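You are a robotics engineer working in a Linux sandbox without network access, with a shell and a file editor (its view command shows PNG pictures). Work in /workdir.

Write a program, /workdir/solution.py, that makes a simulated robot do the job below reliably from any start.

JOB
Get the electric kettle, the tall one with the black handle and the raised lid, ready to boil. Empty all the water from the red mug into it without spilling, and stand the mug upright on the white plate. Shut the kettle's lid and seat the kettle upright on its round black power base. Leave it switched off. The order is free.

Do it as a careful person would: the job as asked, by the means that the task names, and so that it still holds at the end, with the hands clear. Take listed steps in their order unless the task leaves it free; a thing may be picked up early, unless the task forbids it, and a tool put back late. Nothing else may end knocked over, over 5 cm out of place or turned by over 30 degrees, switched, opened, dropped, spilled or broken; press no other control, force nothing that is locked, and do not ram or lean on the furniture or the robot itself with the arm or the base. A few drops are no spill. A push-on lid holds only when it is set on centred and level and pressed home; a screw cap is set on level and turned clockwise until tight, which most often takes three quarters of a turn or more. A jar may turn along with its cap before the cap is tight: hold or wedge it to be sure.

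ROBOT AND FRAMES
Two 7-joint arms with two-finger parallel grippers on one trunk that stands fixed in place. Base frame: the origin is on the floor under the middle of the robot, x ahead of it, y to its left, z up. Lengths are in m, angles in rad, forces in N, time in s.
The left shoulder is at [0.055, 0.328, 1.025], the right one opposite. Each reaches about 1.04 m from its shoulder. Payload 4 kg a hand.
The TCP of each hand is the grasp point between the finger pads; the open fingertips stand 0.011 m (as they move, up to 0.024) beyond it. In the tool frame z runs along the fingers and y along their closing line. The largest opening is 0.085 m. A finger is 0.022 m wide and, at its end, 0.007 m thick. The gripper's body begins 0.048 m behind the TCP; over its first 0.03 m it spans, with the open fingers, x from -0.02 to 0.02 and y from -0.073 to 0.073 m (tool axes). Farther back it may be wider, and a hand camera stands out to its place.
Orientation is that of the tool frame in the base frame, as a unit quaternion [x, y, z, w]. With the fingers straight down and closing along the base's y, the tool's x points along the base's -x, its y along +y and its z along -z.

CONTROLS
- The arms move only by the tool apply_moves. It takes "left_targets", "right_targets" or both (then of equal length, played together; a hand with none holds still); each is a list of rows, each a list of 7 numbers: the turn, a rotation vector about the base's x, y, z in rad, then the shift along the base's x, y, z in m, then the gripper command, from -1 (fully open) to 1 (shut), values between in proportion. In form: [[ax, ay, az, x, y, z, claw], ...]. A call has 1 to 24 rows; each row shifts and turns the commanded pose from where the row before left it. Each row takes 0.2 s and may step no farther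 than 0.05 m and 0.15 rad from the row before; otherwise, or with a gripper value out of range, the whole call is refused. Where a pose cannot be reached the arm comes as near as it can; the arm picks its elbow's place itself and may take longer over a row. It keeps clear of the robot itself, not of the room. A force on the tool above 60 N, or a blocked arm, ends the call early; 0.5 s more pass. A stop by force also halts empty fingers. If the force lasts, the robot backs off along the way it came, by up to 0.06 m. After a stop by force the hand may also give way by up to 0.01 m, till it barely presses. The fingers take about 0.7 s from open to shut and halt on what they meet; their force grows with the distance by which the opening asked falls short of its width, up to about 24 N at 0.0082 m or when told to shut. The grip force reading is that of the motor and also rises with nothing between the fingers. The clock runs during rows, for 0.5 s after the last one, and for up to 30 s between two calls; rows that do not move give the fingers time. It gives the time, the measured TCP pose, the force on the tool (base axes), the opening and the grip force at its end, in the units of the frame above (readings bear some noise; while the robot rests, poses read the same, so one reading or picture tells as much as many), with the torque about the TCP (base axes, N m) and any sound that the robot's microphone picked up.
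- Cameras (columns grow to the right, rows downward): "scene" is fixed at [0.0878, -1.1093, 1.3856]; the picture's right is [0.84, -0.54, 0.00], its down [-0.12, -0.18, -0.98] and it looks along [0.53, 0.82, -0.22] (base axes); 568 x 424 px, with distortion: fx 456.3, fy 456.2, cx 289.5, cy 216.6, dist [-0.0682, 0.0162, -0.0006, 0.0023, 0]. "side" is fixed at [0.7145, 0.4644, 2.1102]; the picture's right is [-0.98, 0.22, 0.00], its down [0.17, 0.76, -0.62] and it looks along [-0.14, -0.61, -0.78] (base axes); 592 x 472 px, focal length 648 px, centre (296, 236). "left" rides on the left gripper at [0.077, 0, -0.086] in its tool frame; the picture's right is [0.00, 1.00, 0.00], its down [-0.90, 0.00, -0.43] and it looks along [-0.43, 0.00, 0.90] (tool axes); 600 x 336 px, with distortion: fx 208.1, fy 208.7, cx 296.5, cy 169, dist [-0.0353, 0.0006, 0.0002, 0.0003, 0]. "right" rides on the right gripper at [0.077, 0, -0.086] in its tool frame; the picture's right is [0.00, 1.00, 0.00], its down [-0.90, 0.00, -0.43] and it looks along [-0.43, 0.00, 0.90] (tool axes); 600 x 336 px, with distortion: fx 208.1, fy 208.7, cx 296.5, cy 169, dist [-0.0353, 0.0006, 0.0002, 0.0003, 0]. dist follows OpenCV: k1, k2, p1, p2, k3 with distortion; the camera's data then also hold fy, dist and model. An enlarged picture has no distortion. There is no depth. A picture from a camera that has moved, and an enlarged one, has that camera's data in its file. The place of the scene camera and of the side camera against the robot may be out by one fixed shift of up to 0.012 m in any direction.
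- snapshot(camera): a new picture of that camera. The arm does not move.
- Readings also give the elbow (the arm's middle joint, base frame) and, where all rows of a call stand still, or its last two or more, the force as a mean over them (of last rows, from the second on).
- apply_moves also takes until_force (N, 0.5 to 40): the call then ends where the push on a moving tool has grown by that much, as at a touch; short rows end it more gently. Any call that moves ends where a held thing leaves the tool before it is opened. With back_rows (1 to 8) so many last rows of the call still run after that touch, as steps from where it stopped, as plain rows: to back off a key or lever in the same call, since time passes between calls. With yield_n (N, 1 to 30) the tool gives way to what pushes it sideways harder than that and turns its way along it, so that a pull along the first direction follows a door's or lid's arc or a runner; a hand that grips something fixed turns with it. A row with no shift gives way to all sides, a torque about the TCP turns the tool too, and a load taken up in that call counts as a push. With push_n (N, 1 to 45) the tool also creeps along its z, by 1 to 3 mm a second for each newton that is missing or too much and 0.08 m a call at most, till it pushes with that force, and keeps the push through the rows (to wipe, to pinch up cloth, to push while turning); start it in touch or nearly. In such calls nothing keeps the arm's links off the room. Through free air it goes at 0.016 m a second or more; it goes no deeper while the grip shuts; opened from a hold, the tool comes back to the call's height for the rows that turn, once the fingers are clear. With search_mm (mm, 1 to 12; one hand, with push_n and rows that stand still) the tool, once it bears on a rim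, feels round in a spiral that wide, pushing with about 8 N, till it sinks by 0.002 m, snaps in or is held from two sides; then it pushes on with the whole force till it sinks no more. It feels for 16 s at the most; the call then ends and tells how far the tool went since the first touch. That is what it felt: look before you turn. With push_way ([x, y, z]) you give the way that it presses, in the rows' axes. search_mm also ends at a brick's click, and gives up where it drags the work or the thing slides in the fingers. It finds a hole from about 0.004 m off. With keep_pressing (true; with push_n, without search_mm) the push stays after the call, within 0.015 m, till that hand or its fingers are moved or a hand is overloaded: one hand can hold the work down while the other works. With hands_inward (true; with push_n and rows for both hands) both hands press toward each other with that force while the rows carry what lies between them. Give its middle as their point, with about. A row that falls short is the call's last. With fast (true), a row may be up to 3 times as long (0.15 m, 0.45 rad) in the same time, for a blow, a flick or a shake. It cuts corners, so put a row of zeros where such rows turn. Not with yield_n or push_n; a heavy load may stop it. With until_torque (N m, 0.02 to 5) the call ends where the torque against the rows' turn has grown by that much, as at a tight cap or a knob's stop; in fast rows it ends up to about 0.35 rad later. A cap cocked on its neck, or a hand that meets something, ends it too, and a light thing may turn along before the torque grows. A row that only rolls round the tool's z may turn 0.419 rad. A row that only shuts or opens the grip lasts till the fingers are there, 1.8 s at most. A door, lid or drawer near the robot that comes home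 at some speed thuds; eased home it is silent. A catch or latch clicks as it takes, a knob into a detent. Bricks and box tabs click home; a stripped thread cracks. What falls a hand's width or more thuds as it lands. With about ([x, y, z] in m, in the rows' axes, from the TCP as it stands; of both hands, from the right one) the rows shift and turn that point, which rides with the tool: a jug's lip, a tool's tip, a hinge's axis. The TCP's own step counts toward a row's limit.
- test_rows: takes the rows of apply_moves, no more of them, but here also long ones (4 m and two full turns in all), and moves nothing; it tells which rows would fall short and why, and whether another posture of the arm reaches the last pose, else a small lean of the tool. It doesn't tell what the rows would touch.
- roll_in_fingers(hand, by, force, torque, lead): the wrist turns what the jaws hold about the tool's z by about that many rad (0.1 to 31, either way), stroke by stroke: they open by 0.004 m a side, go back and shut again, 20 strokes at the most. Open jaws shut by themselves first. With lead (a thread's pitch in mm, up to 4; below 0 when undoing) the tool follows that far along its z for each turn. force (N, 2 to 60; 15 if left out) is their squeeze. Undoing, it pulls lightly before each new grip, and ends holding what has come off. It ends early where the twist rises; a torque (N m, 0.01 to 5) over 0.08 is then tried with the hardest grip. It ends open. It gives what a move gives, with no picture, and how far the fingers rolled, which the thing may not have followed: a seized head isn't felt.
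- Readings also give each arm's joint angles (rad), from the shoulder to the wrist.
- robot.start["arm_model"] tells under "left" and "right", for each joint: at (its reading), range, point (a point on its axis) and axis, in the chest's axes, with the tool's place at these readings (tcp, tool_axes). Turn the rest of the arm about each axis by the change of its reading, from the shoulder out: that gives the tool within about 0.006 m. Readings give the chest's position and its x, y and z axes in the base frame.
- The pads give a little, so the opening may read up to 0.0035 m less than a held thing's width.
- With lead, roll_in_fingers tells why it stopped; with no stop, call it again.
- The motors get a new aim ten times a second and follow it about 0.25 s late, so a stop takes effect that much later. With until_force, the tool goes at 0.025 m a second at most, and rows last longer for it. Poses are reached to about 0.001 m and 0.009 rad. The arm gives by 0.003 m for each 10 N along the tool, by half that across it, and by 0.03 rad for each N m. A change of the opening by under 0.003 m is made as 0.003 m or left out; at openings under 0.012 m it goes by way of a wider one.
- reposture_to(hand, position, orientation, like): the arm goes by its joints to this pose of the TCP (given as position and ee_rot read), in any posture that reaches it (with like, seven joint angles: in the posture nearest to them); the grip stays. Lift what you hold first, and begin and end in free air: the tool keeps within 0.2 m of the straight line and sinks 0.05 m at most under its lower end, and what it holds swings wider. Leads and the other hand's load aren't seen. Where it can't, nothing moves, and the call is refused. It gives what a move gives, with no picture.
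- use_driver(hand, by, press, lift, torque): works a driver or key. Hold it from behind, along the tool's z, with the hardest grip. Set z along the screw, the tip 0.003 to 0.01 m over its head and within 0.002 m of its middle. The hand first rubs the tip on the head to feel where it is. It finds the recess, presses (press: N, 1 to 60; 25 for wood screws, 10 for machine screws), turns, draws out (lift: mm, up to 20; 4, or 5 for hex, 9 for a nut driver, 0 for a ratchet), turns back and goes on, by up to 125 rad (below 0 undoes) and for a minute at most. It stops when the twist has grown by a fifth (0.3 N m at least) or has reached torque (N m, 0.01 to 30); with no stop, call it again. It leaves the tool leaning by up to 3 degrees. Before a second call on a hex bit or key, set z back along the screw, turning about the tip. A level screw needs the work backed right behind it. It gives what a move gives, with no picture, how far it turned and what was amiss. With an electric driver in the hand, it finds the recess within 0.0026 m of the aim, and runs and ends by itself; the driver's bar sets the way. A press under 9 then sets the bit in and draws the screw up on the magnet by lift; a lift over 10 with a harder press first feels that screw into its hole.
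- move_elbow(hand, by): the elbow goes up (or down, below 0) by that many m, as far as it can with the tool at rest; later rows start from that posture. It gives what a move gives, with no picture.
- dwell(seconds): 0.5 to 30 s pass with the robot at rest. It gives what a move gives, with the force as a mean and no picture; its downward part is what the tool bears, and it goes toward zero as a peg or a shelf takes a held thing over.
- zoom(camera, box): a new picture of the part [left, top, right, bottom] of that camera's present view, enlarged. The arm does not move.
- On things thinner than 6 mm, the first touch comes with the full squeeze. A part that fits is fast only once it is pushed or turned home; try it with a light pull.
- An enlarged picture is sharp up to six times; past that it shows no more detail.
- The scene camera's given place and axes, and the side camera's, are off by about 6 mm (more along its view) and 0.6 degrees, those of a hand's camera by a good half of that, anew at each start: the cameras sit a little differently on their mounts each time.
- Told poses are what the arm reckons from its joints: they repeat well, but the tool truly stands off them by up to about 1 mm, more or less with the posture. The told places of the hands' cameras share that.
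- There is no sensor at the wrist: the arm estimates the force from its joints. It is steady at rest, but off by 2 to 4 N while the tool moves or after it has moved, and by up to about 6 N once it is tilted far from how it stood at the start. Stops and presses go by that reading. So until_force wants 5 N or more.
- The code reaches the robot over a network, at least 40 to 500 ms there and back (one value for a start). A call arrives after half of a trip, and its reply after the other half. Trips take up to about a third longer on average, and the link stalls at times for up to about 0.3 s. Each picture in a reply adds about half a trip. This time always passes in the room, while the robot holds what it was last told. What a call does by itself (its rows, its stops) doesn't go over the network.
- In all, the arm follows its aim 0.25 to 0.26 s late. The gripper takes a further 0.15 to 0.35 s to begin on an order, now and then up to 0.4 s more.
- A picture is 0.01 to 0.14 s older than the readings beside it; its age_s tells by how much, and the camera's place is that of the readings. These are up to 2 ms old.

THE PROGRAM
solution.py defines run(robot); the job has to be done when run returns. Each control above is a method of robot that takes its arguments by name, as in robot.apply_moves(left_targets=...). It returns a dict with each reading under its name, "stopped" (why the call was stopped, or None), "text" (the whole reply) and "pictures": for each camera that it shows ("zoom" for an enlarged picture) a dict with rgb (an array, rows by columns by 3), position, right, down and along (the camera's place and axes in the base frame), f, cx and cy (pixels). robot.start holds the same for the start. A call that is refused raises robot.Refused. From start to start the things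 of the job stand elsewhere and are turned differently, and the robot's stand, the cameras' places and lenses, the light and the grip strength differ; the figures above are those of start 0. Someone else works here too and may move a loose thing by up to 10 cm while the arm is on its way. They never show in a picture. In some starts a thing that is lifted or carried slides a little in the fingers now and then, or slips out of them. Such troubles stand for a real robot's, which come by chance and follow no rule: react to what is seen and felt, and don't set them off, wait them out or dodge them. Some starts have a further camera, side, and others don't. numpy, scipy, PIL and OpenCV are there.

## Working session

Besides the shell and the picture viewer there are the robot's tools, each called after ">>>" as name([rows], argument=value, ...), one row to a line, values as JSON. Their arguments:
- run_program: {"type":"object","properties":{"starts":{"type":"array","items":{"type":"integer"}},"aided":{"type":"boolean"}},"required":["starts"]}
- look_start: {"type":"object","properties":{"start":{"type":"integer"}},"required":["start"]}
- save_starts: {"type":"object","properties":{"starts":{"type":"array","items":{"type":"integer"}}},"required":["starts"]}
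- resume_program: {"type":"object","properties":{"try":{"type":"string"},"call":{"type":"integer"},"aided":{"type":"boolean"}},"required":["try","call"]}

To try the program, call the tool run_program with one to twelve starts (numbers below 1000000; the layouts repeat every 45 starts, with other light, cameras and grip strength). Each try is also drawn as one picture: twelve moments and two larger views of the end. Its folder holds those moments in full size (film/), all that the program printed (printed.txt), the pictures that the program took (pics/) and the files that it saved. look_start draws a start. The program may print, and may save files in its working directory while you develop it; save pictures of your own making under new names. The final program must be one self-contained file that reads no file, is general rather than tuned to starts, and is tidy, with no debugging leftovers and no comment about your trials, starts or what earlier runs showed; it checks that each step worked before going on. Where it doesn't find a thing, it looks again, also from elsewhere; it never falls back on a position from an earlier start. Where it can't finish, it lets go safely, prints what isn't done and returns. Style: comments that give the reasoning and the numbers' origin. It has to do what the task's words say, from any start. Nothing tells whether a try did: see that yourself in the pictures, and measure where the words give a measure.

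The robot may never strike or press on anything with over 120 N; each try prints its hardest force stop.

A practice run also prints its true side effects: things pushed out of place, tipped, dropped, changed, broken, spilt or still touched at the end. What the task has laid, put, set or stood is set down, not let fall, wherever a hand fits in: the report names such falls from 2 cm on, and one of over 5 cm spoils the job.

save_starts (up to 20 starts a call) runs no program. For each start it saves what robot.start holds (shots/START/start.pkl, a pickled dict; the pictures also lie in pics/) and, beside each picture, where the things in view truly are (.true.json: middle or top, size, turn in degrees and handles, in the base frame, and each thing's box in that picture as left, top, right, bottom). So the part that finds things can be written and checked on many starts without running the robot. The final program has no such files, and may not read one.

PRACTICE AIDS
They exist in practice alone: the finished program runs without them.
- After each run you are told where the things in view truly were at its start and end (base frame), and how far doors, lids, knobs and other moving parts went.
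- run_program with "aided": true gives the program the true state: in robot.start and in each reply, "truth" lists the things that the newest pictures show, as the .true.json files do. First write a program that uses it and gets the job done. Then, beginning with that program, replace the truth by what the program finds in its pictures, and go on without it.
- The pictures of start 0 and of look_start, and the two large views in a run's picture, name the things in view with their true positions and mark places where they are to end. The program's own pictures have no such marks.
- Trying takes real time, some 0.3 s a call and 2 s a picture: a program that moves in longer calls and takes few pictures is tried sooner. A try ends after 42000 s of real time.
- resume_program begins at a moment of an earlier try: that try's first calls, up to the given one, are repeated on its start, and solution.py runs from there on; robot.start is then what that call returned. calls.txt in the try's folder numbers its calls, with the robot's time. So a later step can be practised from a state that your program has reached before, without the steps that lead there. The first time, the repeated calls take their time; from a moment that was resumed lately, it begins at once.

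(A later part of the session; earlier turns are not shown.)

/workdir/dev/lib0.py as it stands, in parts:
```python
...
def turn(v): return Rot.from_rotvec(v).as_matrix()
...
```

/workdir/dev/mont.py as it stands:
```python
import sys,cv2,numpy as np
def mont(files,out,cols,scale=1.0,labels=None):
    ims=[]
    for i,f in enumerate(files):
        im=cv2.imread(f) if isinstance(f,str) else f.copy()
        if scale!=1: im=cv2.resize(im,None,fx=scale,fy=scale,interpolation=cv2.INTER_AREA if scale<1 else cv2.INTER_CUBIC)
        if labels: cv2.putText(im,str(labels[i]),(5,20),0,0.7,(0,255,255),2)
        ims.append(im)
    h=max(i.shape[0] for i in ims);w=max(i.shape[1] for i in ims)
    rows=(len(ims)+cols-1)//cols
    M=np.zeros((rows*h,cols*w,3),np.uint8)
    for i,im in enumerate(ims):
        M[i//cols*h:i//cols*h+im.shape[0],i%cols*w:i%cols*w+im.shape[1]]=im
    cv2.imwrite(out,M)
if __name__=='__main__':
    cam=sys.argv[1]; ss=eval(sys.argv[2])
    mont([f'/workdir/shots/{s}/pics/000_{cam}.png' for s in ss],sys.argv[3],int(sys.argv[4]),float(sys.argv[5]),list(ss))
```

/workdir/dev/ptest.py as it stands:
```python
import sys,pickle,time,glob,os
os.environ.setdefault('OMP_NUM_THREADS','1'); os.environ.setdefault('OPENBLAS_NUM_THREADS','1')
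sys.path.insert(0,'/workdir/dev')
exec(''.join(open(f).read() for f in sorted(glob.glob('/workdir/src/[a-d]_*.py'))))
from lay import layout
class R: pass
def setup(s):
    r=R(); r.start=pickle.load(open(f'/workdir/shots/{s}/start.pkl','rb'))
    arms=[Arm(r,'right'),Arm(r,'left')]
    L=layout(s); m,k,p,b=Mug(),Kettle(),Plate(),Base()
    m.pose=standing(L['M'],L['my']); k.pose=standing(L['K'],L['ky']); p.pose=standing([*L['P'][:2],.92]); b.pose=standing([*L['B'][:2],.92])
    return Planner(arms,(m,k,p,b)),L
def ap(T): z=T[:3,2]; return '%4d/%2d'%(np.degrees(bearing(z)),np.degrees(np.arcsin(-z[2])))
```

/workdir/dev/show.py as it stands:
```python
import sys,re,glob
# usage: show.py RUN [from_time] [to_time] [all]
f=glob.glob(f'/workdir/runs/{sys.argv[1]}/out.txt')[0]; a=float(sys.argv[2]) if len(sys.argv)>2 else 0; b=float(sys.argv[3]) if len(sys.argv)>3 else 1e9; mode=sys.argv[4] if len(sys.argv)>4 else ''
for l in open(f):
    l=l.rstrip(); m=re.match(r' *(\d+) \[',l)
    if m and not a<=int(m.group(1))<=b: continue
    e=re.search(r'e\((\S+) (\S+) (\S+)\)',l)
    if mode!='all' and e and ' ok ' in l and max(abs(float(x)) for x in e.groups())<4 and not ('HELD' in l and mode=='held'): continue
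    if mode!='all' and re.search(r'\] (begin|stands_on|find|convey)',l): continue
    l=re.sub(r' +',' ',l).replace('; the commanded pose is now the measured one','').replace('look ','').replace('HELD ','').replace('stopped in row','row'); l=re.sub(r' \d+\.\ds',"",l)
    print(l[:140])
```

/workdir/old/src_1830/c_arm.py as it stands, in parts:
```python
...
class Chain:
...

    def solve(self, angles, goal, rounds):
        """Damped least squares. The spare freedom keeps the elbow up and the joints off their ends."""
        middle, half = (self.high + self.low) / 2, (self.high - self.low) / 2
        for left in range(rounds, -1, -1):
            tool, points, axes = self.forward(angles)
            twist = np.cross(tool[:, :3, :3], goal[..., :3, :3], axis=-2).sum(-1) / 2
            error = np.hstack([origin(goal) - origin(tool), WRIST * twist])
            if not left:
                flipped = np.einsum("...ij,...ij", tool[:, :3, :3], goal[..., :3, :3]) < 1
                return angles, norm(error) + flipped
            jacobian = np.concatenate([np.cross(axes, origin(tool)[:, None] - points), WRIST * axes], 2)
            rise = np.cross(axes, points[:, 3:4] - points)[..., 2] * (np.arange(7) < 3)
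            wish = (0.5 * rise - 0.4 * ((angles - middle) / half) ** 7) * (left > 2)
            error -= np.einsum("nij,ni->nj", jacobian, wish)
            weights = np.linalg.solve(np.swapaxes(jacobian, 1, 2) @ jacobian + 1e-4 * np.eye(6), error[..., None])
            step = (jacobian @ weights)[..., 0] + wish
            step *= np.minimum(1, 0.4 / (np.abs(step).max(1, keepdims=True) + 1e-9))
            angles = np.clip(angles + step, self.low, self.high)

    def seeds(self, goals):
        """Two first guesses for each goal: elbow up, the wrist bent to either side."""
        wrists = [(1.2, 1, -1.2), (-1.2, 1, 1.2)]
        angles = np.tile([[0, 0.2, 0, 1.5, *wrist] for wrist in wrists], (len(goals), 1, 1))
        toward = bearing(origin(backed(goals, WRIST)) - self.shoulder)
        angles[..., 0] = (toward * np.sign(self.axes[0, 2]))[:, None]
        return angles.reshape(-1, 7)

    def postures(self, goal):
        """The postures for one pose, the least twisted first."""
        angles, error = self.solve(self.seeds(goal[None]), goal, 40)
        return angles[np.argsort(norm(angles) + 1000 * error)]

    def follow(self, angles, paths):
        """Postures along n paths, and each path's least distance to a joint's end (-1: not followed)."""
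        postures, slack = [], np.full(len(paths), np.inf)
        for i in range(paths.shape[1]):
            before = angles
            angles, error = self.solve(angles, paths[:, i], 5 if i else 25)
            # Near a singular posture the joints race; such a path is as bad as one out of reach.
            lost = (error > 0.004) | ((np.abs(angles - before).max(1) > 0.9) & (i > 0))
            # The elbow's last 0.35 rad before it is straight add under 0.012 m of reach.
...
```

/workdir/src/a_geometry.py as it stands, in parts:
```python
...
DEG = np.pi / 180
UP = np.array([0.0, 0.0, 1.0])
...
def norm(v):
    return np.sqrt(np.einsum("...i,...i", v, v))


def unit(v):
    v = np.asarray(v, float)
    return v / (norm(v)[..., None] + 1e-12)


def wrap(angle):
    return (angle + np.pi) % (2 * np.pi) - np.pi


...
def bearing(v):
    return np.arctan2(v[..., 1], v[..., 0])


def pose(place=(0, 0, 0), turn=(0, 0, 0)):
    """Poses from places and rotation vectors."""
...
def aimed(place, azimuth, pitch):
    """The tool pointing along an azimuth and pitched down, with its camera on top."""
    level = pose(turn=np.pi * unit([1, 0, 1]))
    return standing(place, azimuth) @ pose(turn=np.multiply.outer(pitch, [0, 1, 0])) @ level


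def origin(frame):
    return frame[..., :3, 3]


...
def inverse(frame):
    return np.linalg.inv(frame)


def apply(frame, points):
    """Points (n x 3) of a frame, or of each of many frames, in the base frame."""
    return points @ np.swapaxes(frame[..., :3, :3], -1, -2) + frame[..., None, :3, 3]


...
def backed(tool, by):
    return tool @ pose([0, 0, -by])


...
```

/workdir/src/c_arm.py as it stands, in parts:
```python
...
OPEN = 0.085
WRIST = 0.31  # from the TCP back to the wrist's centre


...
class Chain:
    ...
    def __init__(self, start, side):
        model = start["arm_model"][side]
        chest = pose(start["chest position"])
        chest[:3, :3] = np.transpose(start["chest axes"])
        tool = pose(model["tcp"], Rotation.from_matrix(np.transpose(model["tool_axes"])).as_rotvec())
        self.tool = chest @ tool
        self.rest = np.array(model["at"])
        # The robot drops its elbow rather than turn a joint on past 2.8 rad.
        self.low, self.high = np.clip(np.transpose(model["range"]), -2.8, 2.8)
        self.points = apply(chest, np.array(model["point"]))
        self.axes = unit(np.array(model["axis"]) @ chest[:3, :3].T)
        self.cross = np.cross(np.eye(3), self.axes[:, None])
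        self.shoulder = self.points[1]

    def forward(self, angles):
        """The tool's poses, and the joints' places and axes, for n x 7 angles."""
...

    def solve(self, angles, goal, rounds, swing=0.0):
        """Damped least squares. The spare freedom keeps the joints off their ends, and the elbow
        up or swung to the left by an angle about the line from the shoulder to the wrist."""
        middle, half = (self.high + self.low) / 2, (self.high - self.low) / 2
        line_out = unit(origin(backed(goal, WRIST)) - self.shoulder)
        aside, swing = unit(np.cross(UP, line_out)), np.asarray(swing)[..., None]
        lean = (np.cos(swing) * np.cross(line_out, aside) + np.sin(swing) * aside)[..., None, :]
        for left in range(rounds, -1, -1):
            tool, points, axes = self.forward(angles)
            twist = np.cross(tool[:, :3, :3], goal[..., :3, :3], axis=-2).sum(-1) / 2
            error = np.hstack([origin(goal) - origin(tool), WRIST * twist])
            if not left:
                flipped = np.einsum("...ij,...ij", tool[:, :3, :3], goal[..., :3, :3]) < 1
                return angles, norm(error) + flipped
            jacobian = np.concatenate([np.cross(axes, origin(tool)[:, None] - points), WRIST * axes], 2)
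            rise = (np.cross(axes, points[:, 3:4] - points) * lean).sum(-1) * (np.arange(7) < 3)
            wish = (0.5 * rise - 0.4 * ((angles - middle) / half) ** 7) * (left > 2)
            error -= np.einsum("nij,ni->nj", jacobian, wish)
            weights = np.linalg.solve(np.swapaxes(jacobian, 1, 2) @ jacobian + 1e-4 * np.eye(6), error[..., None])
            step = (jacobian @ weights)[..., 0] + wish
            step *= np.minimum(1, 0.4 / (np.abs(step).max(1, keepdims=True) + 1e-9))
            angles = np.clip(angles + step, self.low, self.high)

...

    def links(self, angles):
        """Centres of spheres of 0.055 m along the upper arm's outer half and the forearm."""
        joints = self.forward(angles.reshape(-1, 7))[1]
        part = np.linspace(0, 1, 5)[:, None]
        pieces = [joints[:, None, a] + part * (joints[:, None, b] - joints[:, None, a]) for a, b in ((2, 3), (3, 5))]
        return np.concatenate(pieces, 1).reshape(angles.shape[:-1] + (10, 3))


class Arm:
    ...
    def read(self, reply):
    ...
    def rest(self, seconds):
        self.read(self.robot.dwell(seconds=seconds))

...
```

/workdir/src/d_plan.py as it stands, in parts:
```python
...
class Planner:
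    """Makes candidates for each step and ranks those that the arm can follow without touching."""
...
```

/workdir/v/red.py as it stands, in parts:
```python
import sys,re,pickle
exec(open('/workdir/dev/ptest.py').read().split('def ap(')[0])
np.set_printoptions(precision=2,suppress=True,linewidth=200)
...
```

View /workdir/v/a.png

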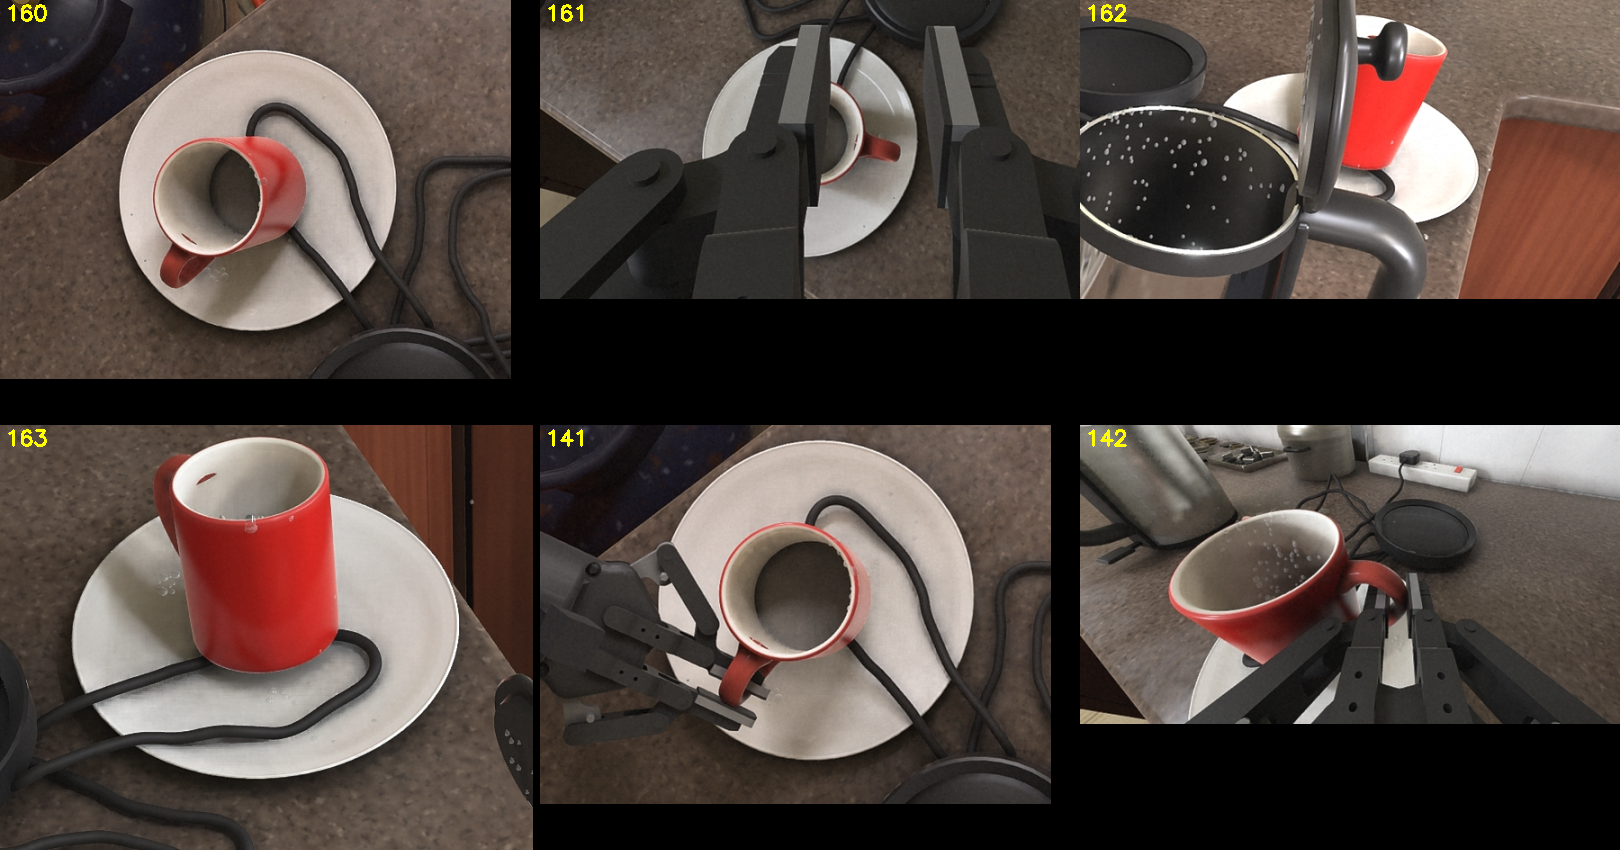

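```bash
cd /workdir && python3 - <<'E'
import re,collections
for s in (4,20,0):
    t0=0;acc=collections.Counter();cnt=collections.Counter();row=[]
    for l in open(f'runs/022_start{s}/calls.txt'):
        p=l.split(); t=float(p[1]); acc[p[3]]+=t-t0; cnt[p[3]]+=1
        if s==4: row.append('%s%.1f'%(p[3][0] if p[3]!='snapshot' else 'S',t-t0))
        t0=t
    print(s,t0,{k:(cnt[k],round(v)) for k,v in acc.items()})
    if row: print(' '.join(row))
E
python3 dev/show.py 022_start4 0 420 held | head -70
```

```text
4 367.4 {'apply_moves': (87, 234), 'test_rows': (22, 17), 'snapshot': (5, 0), 'zoom': (313, 65), 'reposture_to': (6, 49), 'dwell': (1, 2)}
a2.5 a2.4 t0.1 a5.1 t0.1 a5.4 S0.0 S0.1 z1.3 z0.1 z0.1 z0.1 z0.1 z0.2 z0.1 t0.1 a2.4 S0.0 z0.7 z0.1 z0.1 z0.1 t0.2 a2.5 S0.0 S0.1 z1.4 z0.1 z0.1 z0.1 z0.1 z0.1 z0.2 z5.5 z0.1 z0.1 z0.1 z0.6 z0.1 z0.2 z0.2 z8.8 z0.1 z0.1 z0.4 z0.4 z0.1 z0.1 z0.9 z0.1 z0.1 z0.1 z0.3 z0.1 z0.1 z0.2 t9.6 a3.5 t0.1 a0.7 z0.1 z0.1 z0.2 z0.3 z0.1 z0.1 z0.2 a3.3 z0.1 z0.1 z0.1 a3.1 z0.1 z0.1 z0.2 a3.2 a1.8 a3.5 a1.7 z0.1 z0.2 z0.1 a1.4 t0.2 a1.7 a3.2 z0.1 z0.1 z0.1 r8.9 t0.0 a1.6 z0.1 z0.1 z0.1 z0.3 z0.1 z0.1 z0.1 a3.8 z0.1 z0.1 a2.8 z0.1 z0.1 a3.0 a1.2 a1.7 z0.1 z0.1 a2.0 z0.1 z0.0 z0.2 t1.0 a3.9 z0.1 z0.1 z0.1 z0.4 z0.1 z0.1 z0.2 a2.6 z0.1 z0.1 z0.1 z0.4 z0.2 z0.1 z0.1 a2.5 z0.1 z0.1 z0.1 z0.4 z0.2 z0.1 z0.1 a4.0 a3.2 z0.0 z0.2 z0.1 z0.1 a3.8 a3.1 z0.1 z0.1 z0.1 z0.1 a1.5 z0.1 z0.1 z0.1 z0.2 d2.4 a5.5 t0.4 a1.1 z0.1 z0.2 z0.1 z0.4 z0.1 z0.1 a4.6 z0.0 z0.2 z0.1 z0.1 z0.4 z0.1 z0.2 z0.1 a3.9 a3.8 z0.1 z0.1 z0.1 z0.1 z0.5 z0.1 z0.1 z0.1 a1.9 z0.1 z0.1 z0.1 z0.1 a2.6 a1.1 z0.1 z0.1 z0.1 z0.1 a2.4 t0.1 a2.2 a3.2 z0.0 z0.1 z0.2 z0.1 z0.3 z0.1 z0.1 z0.1 z0.3 z0.1 z0.1 z0.7 z0.1 z0.1 z0.2 z0.4 z0.1 z0.1 r13.5 r5.3 t0.0 a2.0 z0.1 z0.1 z0.1 z0.1 z0.4 z0.1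 z0.1 z0.2 a2.5 z0.0 z0.2 z0.1 z0.1 a4.0 a1.8 z0.0 z0.1 z0.2 t0.4 a3.3 r5.5 t0.1 a1.2 z0.1 z0.1 z0.1 z0.3 z0.1 z0.1 z0.2 a2.6 z0.0 z0.1 z0.2 z0.1 a3.8 a0.7 a0.8 a0.8 a0.7 a1.6 a1.9 z0.1 z0.1 z0.2 z0.1 z0.3 z0.1 z0.1 z0.2 z0.7 z0.1 z0.1 z0.2 z0.2 z0.2 z0.1 z0.3 z0.2 z0.1 z0.1 z0.7 z0.2 z0.1 z0.1 z0.3 z0.3 z0.2 z0.0 t1.8 a4.3 t0.1 a2.5 t0.1 a1.4 z0.0 z0.2 z0.1 z0.3 z0.1 z0.1 z0.3 a3.2 z0.1 z0.1 z0.2 z0.1 a4.4 z0.2 z0.1 z0.2 z0.1 a3.3 a1.9 a3.7 a1.6 z0.1 z0.1 z0.2 z0.1 a1.7 t0.2 a2.1 a2.6 z0.1 z0.1 z0.1 z0.1 t1.4 a2.6 r9.0 t0.1 a1.5 z0.1 z0.1 z0.1 z0.1 z0.4 z0.2 z0.1 z0.1 a3.0 z0.1 z0.1 z0.2 z0.1 a5.0 z0.1 z0.1 z0.1 z0.1 a3.6 a1.9 a2.3 z0.1 z0.1 z0.2 z0.1 a3.4 z0.0 z0.2 z0.1 z0.1 t0.9 a1.2 z0.1 z0.1 z0.1 z0.1 z0.8 z0.1 z0.1 z0.1 a4.0 z0.1 z0.1 z0.1 z0.2 z0.7 z0.1 z0.1 z0.1 a4.9 z0.1 z0.1 z0.1 z0.1 z0.5 z0.2 z0.1 z0.1 a2.0 z0.1 z0.2 z0.1 z0.1 a4.8 a3.2 a2.3 z0.1 z0.2 z0.1 z0.1 a2.8 t0.1 a2.2 a2.5 z0.1 z0.1 z0.2 z0.1 z0.7 z0.2 z0.0 z0.2 r6.8 z0.1 z0.1 z0.1 z0.1 z0.4 z0.1 z0.1 z0.1 z0.3 z0.1 z0.1 z0.1 z0.8 z0.1 z0.2 z0.0
20 288.8 {'apply_moves': (66, 194), 'reposture_to': (1, 12), 'test_rows': (17, 8), 'snapshot': (5, 1), 'zoom': (279, 71), 'dwell': (1, 3)}
0 761.4 {'apply_moves': (141, 415), 'reposture_to': (6, 96), 'test_rows': (36, 31), 'snapshot': (9, 3), 'zoom': (512, 214), 'dwell': (1, 2)}
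 24 [41/31] trusted ['scene', 'right', 'left', 'side']
 24 [41/31] empty_mug
 24 [56/46] swivel mug
 24 [56/46] plan right cost 0.4 az -84 pitch 89
 76 [78/59] release right F [-0. -1. -0.] gap 0.0771
 84 [89/65] plan right cost 1.2 az 50 pitch 35
 107 [107/76] lift right F [2. 1. 1.] gap 0.0141
 109 [110/78] mug ok a0.75/195 e(-0 1 -1) y-44/-45 t11/11 gap0.0123 F[ 1. 1. -6.] #22
 111 [114/81] mug ok a0.78/233 e(0 1 -0) y-42/-42 t2/2 gap0.0123 F[ 3. 2. -6.] #23
 116 [119/84] mug ok a0.76/321 e(-0 2 -1) y-42/-42 t1/1 gap0.0123 F[ 1. 2. -6.] #24
 120 [127/91] mug ok a0.81/308 e(0 2 -1) y-59/-59 t1/1 gap0.0123 F[ 2. 2. -6.] #26
 123 [135/98] mug ok a0.80/290 e(-0 1 -0) y-60/-61 t0/0 gap0.0123 F[ 1. 2. -5.] #28
 123 [139/102] end pose: tilt 112 yaw -59 [ 0.015 -0.084 0.307] q [ 1.6 -0.3 1.3 2. -0.8 0.1 1.1]
 132 [145/106] mug ok a0.72/335 e(0 1 0) y-48/-48 t56/56 gap0.0123 F[-2. 0. -6.] #30
 139 [151/110] mug ok a0.68/279 e(0 -0 1) y56/55 t112/112 gap0.0120 F[-2. 0. -4.] #31
 141 [156/114] mug ok a0.68/280 e(-0 0 1) y56/56 t112/112 gap0.0120 F[-3. 1. -4.] #32
 149 [158/114] place_mug
 151 [163/117] mug ok a0.79/291 e(-0 1 0) y-60/-60 t0/0 gap0.0123 F[ 1. 1. -4.] #33
 156 [171/124] mug ok a0.66/348 e(0 0 -0) y-115/-115 t1/1 gap0.0123 F[-1. 2. -4.] #35
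 165 [181/132] mug ok a0.68/384 e(-1 1 -0) y-171/-171 t1/1 gap0.0123 F[-4. 1. -3.] #37
 165 [185/136] end pose: tilt 0 yaw -169 [-0. -0. 0.006] q [ 0.6 0.6 0.6 2.1 -1.8 -0.9 0.6]
 165 [185/136] set_down right F [-4. 1. -3.] gap 0.0123
 168 [190/140] mug ok a0.67/383 e(-1 1 -1) y-170/-171 t0/0 gap0.0123 F[-4. 0. -4.] #39
 171 [191/140] release right F [-3. -0. -1.] gap 0.012
 181 [208/152] on seat [ 0.001 0.001 -0. ] tilt 0.3 True
 181 [208/152] shut_lid
 181 [218/162] lid True 81.9 #45
 181 [218/162] plan left cost 1.1 az -60 pitch 40
 215 [240/177] lid False 3.0 #49
 215 [240/177] plan right cost 0.2 az 45 pitch 65
 236 [262/188] > appl heard: click
 240 [268/192] lid False -0.0 #53
 240 [268/192] seat_kettle
 240 [276/200] on seat [-0.243 0.284 -0.012] tilt 0.5 False
 240 [291/215] swivel kettle
 240 [291/215] plan left cost 1.8 az -70 pitch 50
 274 [317/230] release left F [6. 3. 1.] gap 0.0261
 283 [330/238] plan right cost 0.0 az -12 pitch 40
 313 [355/254] lift right F [-4. -3. -1.] gap 0.0255
 316 [360/258] kettle ok a0.68/1118 e(-0 0 -1) y79/79 t8/8 gap0.0300 F[ -2. -1. -17.] #70
 320 [365/262] kettle ok a0.69/1118 e(-0 0 0) y79/79 t8/8 gap0.0303 F[ -1. 0. -18.] #71
 322 [371/266] kettle ok a0.71/1133 e(-1 -0 1) y79/79 t8/8 gap0.0303 F[ -2. 0. -18.] #72
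 328 [380/274] kettle ok a0.71/1025 e(-1 1 1) y80/80 t8/8 gap0.0303 F[ -2. 0. -17.] #74
 334 [389/282] kettle ok a0.70/981 e(-1 1 -0) y80/80 t8/8 gap0.0309 F[ -1. -1. -18.] #76
 334 [393/286] end pose: tilt 8 yaw 84 [-0. -0.001 0.026] q [ 0.3 0.6 0.1 1.1 0.4 0.7 -0.6]
 334 [393/286] set_down right F [ -1. -1. -18.] gap 0.0309
 337 [398/290] kettle ok a0.69/985 e(-1 1 0) y80/80 t8/8 gap0.0309 F[ -2. 0. -16.] #78
 346 [400/290] release right F [ -4. 0. -11.] gap 0.0261
 356 [417/302] on seat [-0.004 0.003 0.001] tilt 1.7 True
 365 [418/302] place_mug
 365 [426/310] on seat [ 0.001 0. -0. ] tilt 0.3 True
 365 [426/310] seat_kettle
 365 [434/318] power base ok a0.52/377 e(-1 0 -4) t4/0 #85
 365 [434/318] on seat [-0.004 0.002 0.002] tilt 1.7 True
Done: mug emptied and on the plate, lid shut, kettle on its base.
 365 [434/318] end
```

```bash
cd /workdir && python3 - <<'E'
import sys; sys.path.insert(0,'dev')
from mont import mont
import glob
fs=[]
for s in (0,8,14):
    for c in ('scene','side','right'):
        g=glob.glob(f'shots/{s}/pics/*_{c}.png')
        if g: fs.append(g[0])
mont(fs,'v/a.png',3,0.9,[f.split('/')[1] for f in fs])
E
```

```text
(no output)
```

View /workdir/v/a.png

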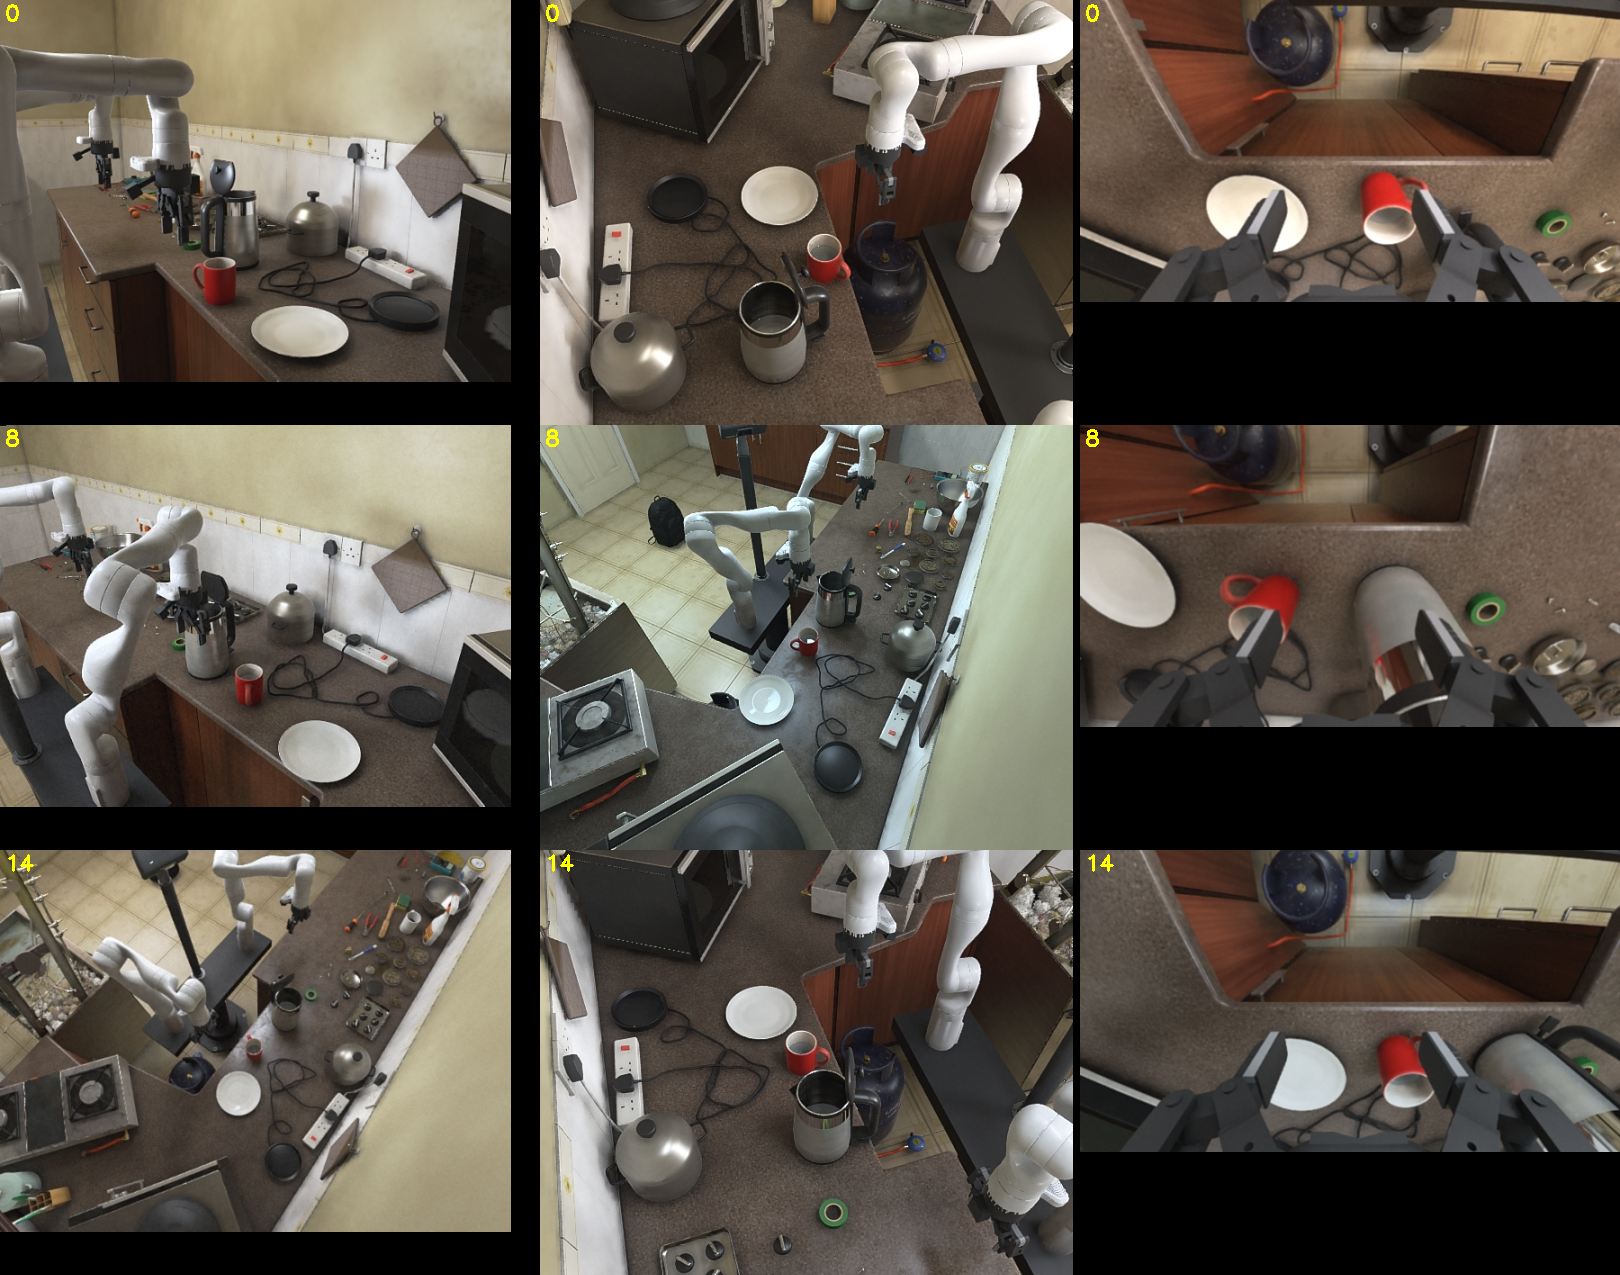

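```bash
cd /workdir && cp -r src old/src_1900 && python3 - <<'E'
import re
p='src/c_arm.py'; s=open(p).read()
a=s.index('        # The robot drops its elbow rather'); b=s.index('        self.points = apply(chest')
s=s[:a]+'''        self.low, self.high = np.transpose(model["range"])\n'''+s[b:]
s=s.replace('''        self.shoulder = self.points[1]
''','''        self.shoulder = self.points[1]
        self.upright = self.forward(np.zeros((1, 7)))[0][0, :3, :3]
''')
a=s.index('    def solve(self, angles'); b=s.index('    def links(self')
s=s[:a]+'''    def solve(self, angles, goal, rounds):
        """Damped least squares. Like the robot, it spends the spare joint on turning the joints least."""
        for left in range(rounds, -1, -1):
            tool, points, axes = self.forward(angles)
            twist = np.cross(tool[:, :3, :3], goal[..., :3, :3], axis=-2).sum(-1) / 2
            error = np.hstack([origin(goal) - origin(tool), WRIST * twist])
            if not left:
                flipped = np.einsum("...ij,...ij", tool[:, :3, :3], goal[..., :3, :3]) < 1
                return angles, norm(error) + flipped
            jacobian = np.concatenate([np.cross(axes, origin(tool)[:, None] - points), WRIST * axes], 2)
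            weights = np.linalg.solve(np.swapaxes(jacobian, 1, 2) @ jacobian + 1e-4 * np.eye(6), error[..., None])
            step = (jacobian @ weights)[..., 0]
            step *= np.minimum(1, 0.4 / (np.abs(step).max(1, keepdims=True) + 1e-9))
            angles = np.clip(angles + step, self.low, self.high)

    def postures(self, goals, swing, bend):
        """Postures for n poses, with the elbow swung left from its highest place and the wrist bent to a side (+-1).

        Shoulder and wrist are nearly ball joints, each a turn about z, y and -z; a few steps do the rest.
        """
        def ball(turn, sign):
            return (np.arctan2(sign * turn[:, 1, 2], sign * turn[:, 0, 2]), sign * np.arccos(np.clip(turn[:, 2, 2], -1, 1)),
                    np.arctan2(-sign * turn[:, 2, 1], -sign * turn[:, 2, 0]))

        wrist = origin(backed(goals, WRIST)) - self.shoulder
        span, out, aside = norm(wrist), unit(wrist), unit(np.cross(UP, wrist))
        lean = np.cos(swing)[:, None] * np.cross(out, aside) + np.sin(swing)[:, None] * aside
        along = np.clip((UPPER_ARM ** 2 + span ** 2 - FOREARM ** 2) / (2 * UPPER_ARM * span), -1, 1)[:, None]
        upper, hinge = along * out + np.sqrt(1 - along ** 2) * lean, np.cross(lean, out)
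        elbow = np.arccos(np.clip((span ** 2 - UPPER_ARM ** 2 - FOREARM ** 2) / (2 * UPPER_ARM * FOREARM), -1, 1))
        at_shoulder = np.stack([np.cross(hinge, upper), hinge, upper], -1)
        at_elbow = at_shoulder @ pose(turn=np.outer(elbow, [0, 1, 0]))[:, :3, :3]
        at_wrist = np.swapaxes(at_elbow, 1, 2) @ goals[:, :3, :3] @ self.upright.T
        leans_back = np.abs(wrap(bearing(upper) - bearing(out))) > 120 * DEG
        angles = np.column_stack([*ball(at_shoulder, 1 - 2 * leans_back), elbow, *ball(at_wrist, bend)])
        return self.solve(np.clip(angles, self.low, self.high), goals, 4)[0]

    def easiest(self, goal):
        """The least twisted posture for one pose with the elbow up."""
        return min(self.postures(np.array([goal, goal]), np.zeros(2), np.array([1, -1])), key=norm)

    def follow(self, angles, paths):
        """Postures along n paths, and each path's least distance to a joint's end (-1: not followed)."""
        postures, slack = np.zeros(paths.shape[:2] + (7,)), np.full(len(paths), np.inf)
        alive = np.arange(len(paths))
        for i in range(paths.shape[1]):
            before = angles
            angles, error = self.solve(angles, paths[alive, i], 4)
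            # Near a singular posture the joints race; such a path is as bad as one out of reach.
            kept = (error < 0.004) & (np.abs(angles - before).max(1, initial=0) < 0.9)
            # The elbow's last 0.35 rad before it is straight add under 0.012 m of reach.
            ends = np.minimum(np.minimum(angles - self.low, self.high - angles).min(1, initial=9), angles[:, 3] - 0.35)
            postures[alive, i], slack[alive] = angles, np.where(kept, np.minimum(slack[alive], ends), -1)
            angles, alive = angles[kept], alive[kept]
            if not len(alive):
                break
        return postures, slack

    def strain(self, angles, weight, centre):
        """The torque on the shoulder's lifting joint from the arm and a load at this centre."""
        tool, joints, axes = self.forward(angles.reshape(-1, 7))
        loads = zip((*ARM_WEIGHTS, weight), (joints[:, 3], joints[:, 5], origin(tool), centre.reshape(-1, 3)))
        moment = np.cross(sum(force * (place - self.shoulder) for force, place in loads), UP)
        return np.abs((moment * axes[:, 1]).sum(-1)).reshape(angles.shape[:-1])

'''+s[b:]
s=s.replace('''WRIST = 0.31  # from the TCP back to the wrist's centre
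''','''UPPER_ARM, FOREARM, WRIST = 0.421, 0.314, 0.31  # from the shoulder to the elbow, the wrist's centre and the TCP
ARM_WEIGHTS = 19.5, 19.2, 10.1  # the arm's own weight (N), lumped at the elbow, the wrist and the TCP
STRONGEST = 34.5  # with these weights, the shoulder gives way past this torque (N m)
''')
open(p,'w').write(s)
E
cat > v/t1.py <<'E'
exec(open('/workdir/dev/ptest.py').read().split('def ap(')[0].replace('[a-d]','[a-c]').replace('return Planner(arms,(m,k,p,b)),L','return arms'))
np.set_printoptions(precision=2,suppress=True,linewidth=200)
rng=np.random.default_rng(0)
for arm in setup(0):
    ch=arm.chain; print(ch.upright.round(2),ch.axes[0])
    q=rng.uniform(-1.5,1.5,(500,7)); q[:,3]=rng.uniform(.6,2.2,500); G=ch.forward(q)[0]
    sw=rng.uniform(-1,1,500); b=rng.choice([-1,1],500); A=ch.postures(G,sw,b); T,P,_=ch.forward(A)
    e=unit(P[:,5]-P[:,1]); a=unit(np.cross(UP,e)); u=np.cross(e,a); s=np.arctan2(((P[:,3]-P[:,1])*a).sum(1),((P[:,3]-P[:,1])*u).sum(1))
    print(np.percentile(norm(origin(T)-origin(G)),[50,75,90]),np.percentile(np.abs(s-sw)/DEG,[50,75,90]))
ch=setup(0)[0].chain
for q,t in (([-2.94,-0.83,-2.5,1.08,-2.04,-0.46,1.06],36.4),([-2.81,-0.92,-2.1,1.07,-2.68,-0.33,1.45],34.8)):
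    q=np.array(q); grip=backed(aimed([.1135,0,.146],92*DEG,10*DEG),.003)@pose(turn=[0,0,25*DEG]); K=ch.forward(q[None])[0][0]@inverse(grip)
    print(ch.strain(q[None],14.5,apply(K,np.array([[.01,0,.08]]))),t)
E
python3 v/t1.py
```

```text
[[-1.  0.  0.]
 [-0. -1.  0.]
 [ 0.  0.  1.]] [0. 0. 1.]
[0.04 0.11 0.17] [12.24 24.33 37.15]
[[-1. -0. -0.]
 [ 0. -1.  0.]
 [-0.  0.  1.]] [ 0.  0. -1.]
[0.19 0.51 0.91] [ 51.02  88.87 140.47]
[36.09] 36.4
[34.51] 34.8
```

```bash
cd /workdir && cat > v/t2.py <<'E'
exec(open('/workdir/v/t1.py').read().split('rng=')[0])
for arm in setup(0):
    ch=arm.chain; T,P,A=ch.forward(np.zeros((1,7))); print(P[0].round(3).tolist()); print(A[0].round(2).tolist(),origin(T)); print(ch.low,ch.high)
E
python3 v/t2.py
```

```text
[[0.06, -0.33, 0.896], [0.06, -0.335, 1.025], [0.06, -0.342, 1.235], [0.06, -0.335, 1.446], [0.06, -0.329, 1.654], [0.06, -0.329, 1.76], [0.06, -0.329, 1.927]]
[[0.0, 0.0, 1.0], [-0.0, 1.0, 0.0], [0.0, -0.0, -1.0], [0.0, 1.0, -0.0], [-0.0, 0.0, -1.0], [-0.0, 1.0, -0.0], [-0.0, -0.0, -1.0]] [[ 0.06 -0.33  2.07]]
[-3.05 -2.2  -3.05  0.03 -3.05 -2.04 -3.05] [3.05 2.2  3.05 2.53 3.05 2.04 3.05]
[[0.06, 0.33, 0.896], [0.06, 0.335, 1.025], [0.06, 0.342, 1.235], [0.06, 0.335, 1.446], [0.06, 0.329, 1.654], [0.06, 0.329, 1.76], [0.06, 0.329, 1.927]]
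[[0.0, 0.0, -1.0], [-0.0, 1.0, 0.0], [0.0, -0.0, 1.0], [0.0, 1.0, 0.0], [-0.0, -0.0, 1.0], [0.0, 1.0, 0.0], [-0.0, 0.0, 1.0]] [[0.06 0.33 2.07]]
[-3.05 -2.2  -3.05  0.03 -3.05 -2.04 -3.05] [3.05 2.2  3.05 2.53 3.05 2.04 3.05]
```

```bash
cd /workdir && python3 - <<'E'
p='src/c_arm.py'; s=open(p).read()
s=s.replace('''        self.upright = self.forward(np.zeros((1, 7)))[0][0, :3, :3]
''','''        tool, _, axes = self.forward(np.zeros((1, 7)))
        self.upright, self.senses = tool[0, :3, :3], axes[0].sum(1).round()
''')
s=s.replace("np.arctan2(-sign * turn[:, 2, 1], -sign * turn[:, 2, 0]))","np.arctan2(sign * turn[:, 2, 1], -sign * turn[:, 2, 0]))")
s=s.replace("np.clip(angles, self.low, self.high), goals, 4)","np.clip(angles * self.senses, self.low, self.high), goals, 4)").replace("z, y and -z","z, y and z")
open(p,'w').write(s)
E
cat > v/t2.py <<'E'
exec(open('/workdir/v/t1.py').read().split('rng=')[0])
rng=np.random.default_rng(0)
def swing(ch,A):
    T,P,_=ch.forward(A); e=unit(P[:,5]-P[:,1]); a=unit(np.cross(UP,e)); u=np.cross(e,a); return np.arctan2(((P[:,3]-P[:,1])*a).sum(1),((P[:,3]-P[:,1])*u).sum(1))
for arm in setup(0):
    ch=arm.chain
    q=rng.uniform(-1.3,1.3,(500,7)); q[:,1]=np.abs(q[:,1]); q[:,3]=rng.uniform(.6,2.2,500); G=ch.forward(q)[0]
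    sw=swing(ch,q); b=np.sign(q[:,5]); A=ch.postures(G,sw,b); T,P,_=ch.forward(A)
    print(np.percentile(norm(origin(T)-origin(G)),[50,75,90]),np.percentile(np.abs(swing(ch,A)-sw)/DEG,[50,75,90])); print(q[:3],A[:3])
E
python3 v/t2.py
```

```text
[0. 0. 0.] [1.04 1.52 2.22]
[[ 0.36  0.6  -1.19  1.29  0.81  1.07  0.28]
 [ 0.6   0.11  1.13  2.14 -1.29  0.93 -1.21]
 [ 0.6   0.84  0.94  0.67 -0.52 -0.2  -1.23]] [[ 0.35  0.61 -1.22  1.29  0.84  1.09  0.26]
 [ 0.53  0.1   1.04  2.14 -1.29  0.91 -1.22]
 [ 0.59  0.84  0.92  0.67 -0.53 -0.2  -1.2 ]]
[0. 0. 0.] [1.07 1.42 1.95]
[[ 0.27  0.03 -0.11  1.45  0.79 -0.12 -0.73]
 [-1.22  0.39  0.72  1.26  0.74 -0.81  1.05]
 [-0.98  0.46 -0.47  0.95 -0.37  0.63 -0.4 ]] [[ 0.27  0.03 -0.11  1.45  0.79 -0.12 -0.73]
 [-1.24  0.39  0.68  1.26  0.75 -0.8   1.07]
 [-0.99  0.47 -0.5   0.95 -0.34  0.63 -0.42]]
```

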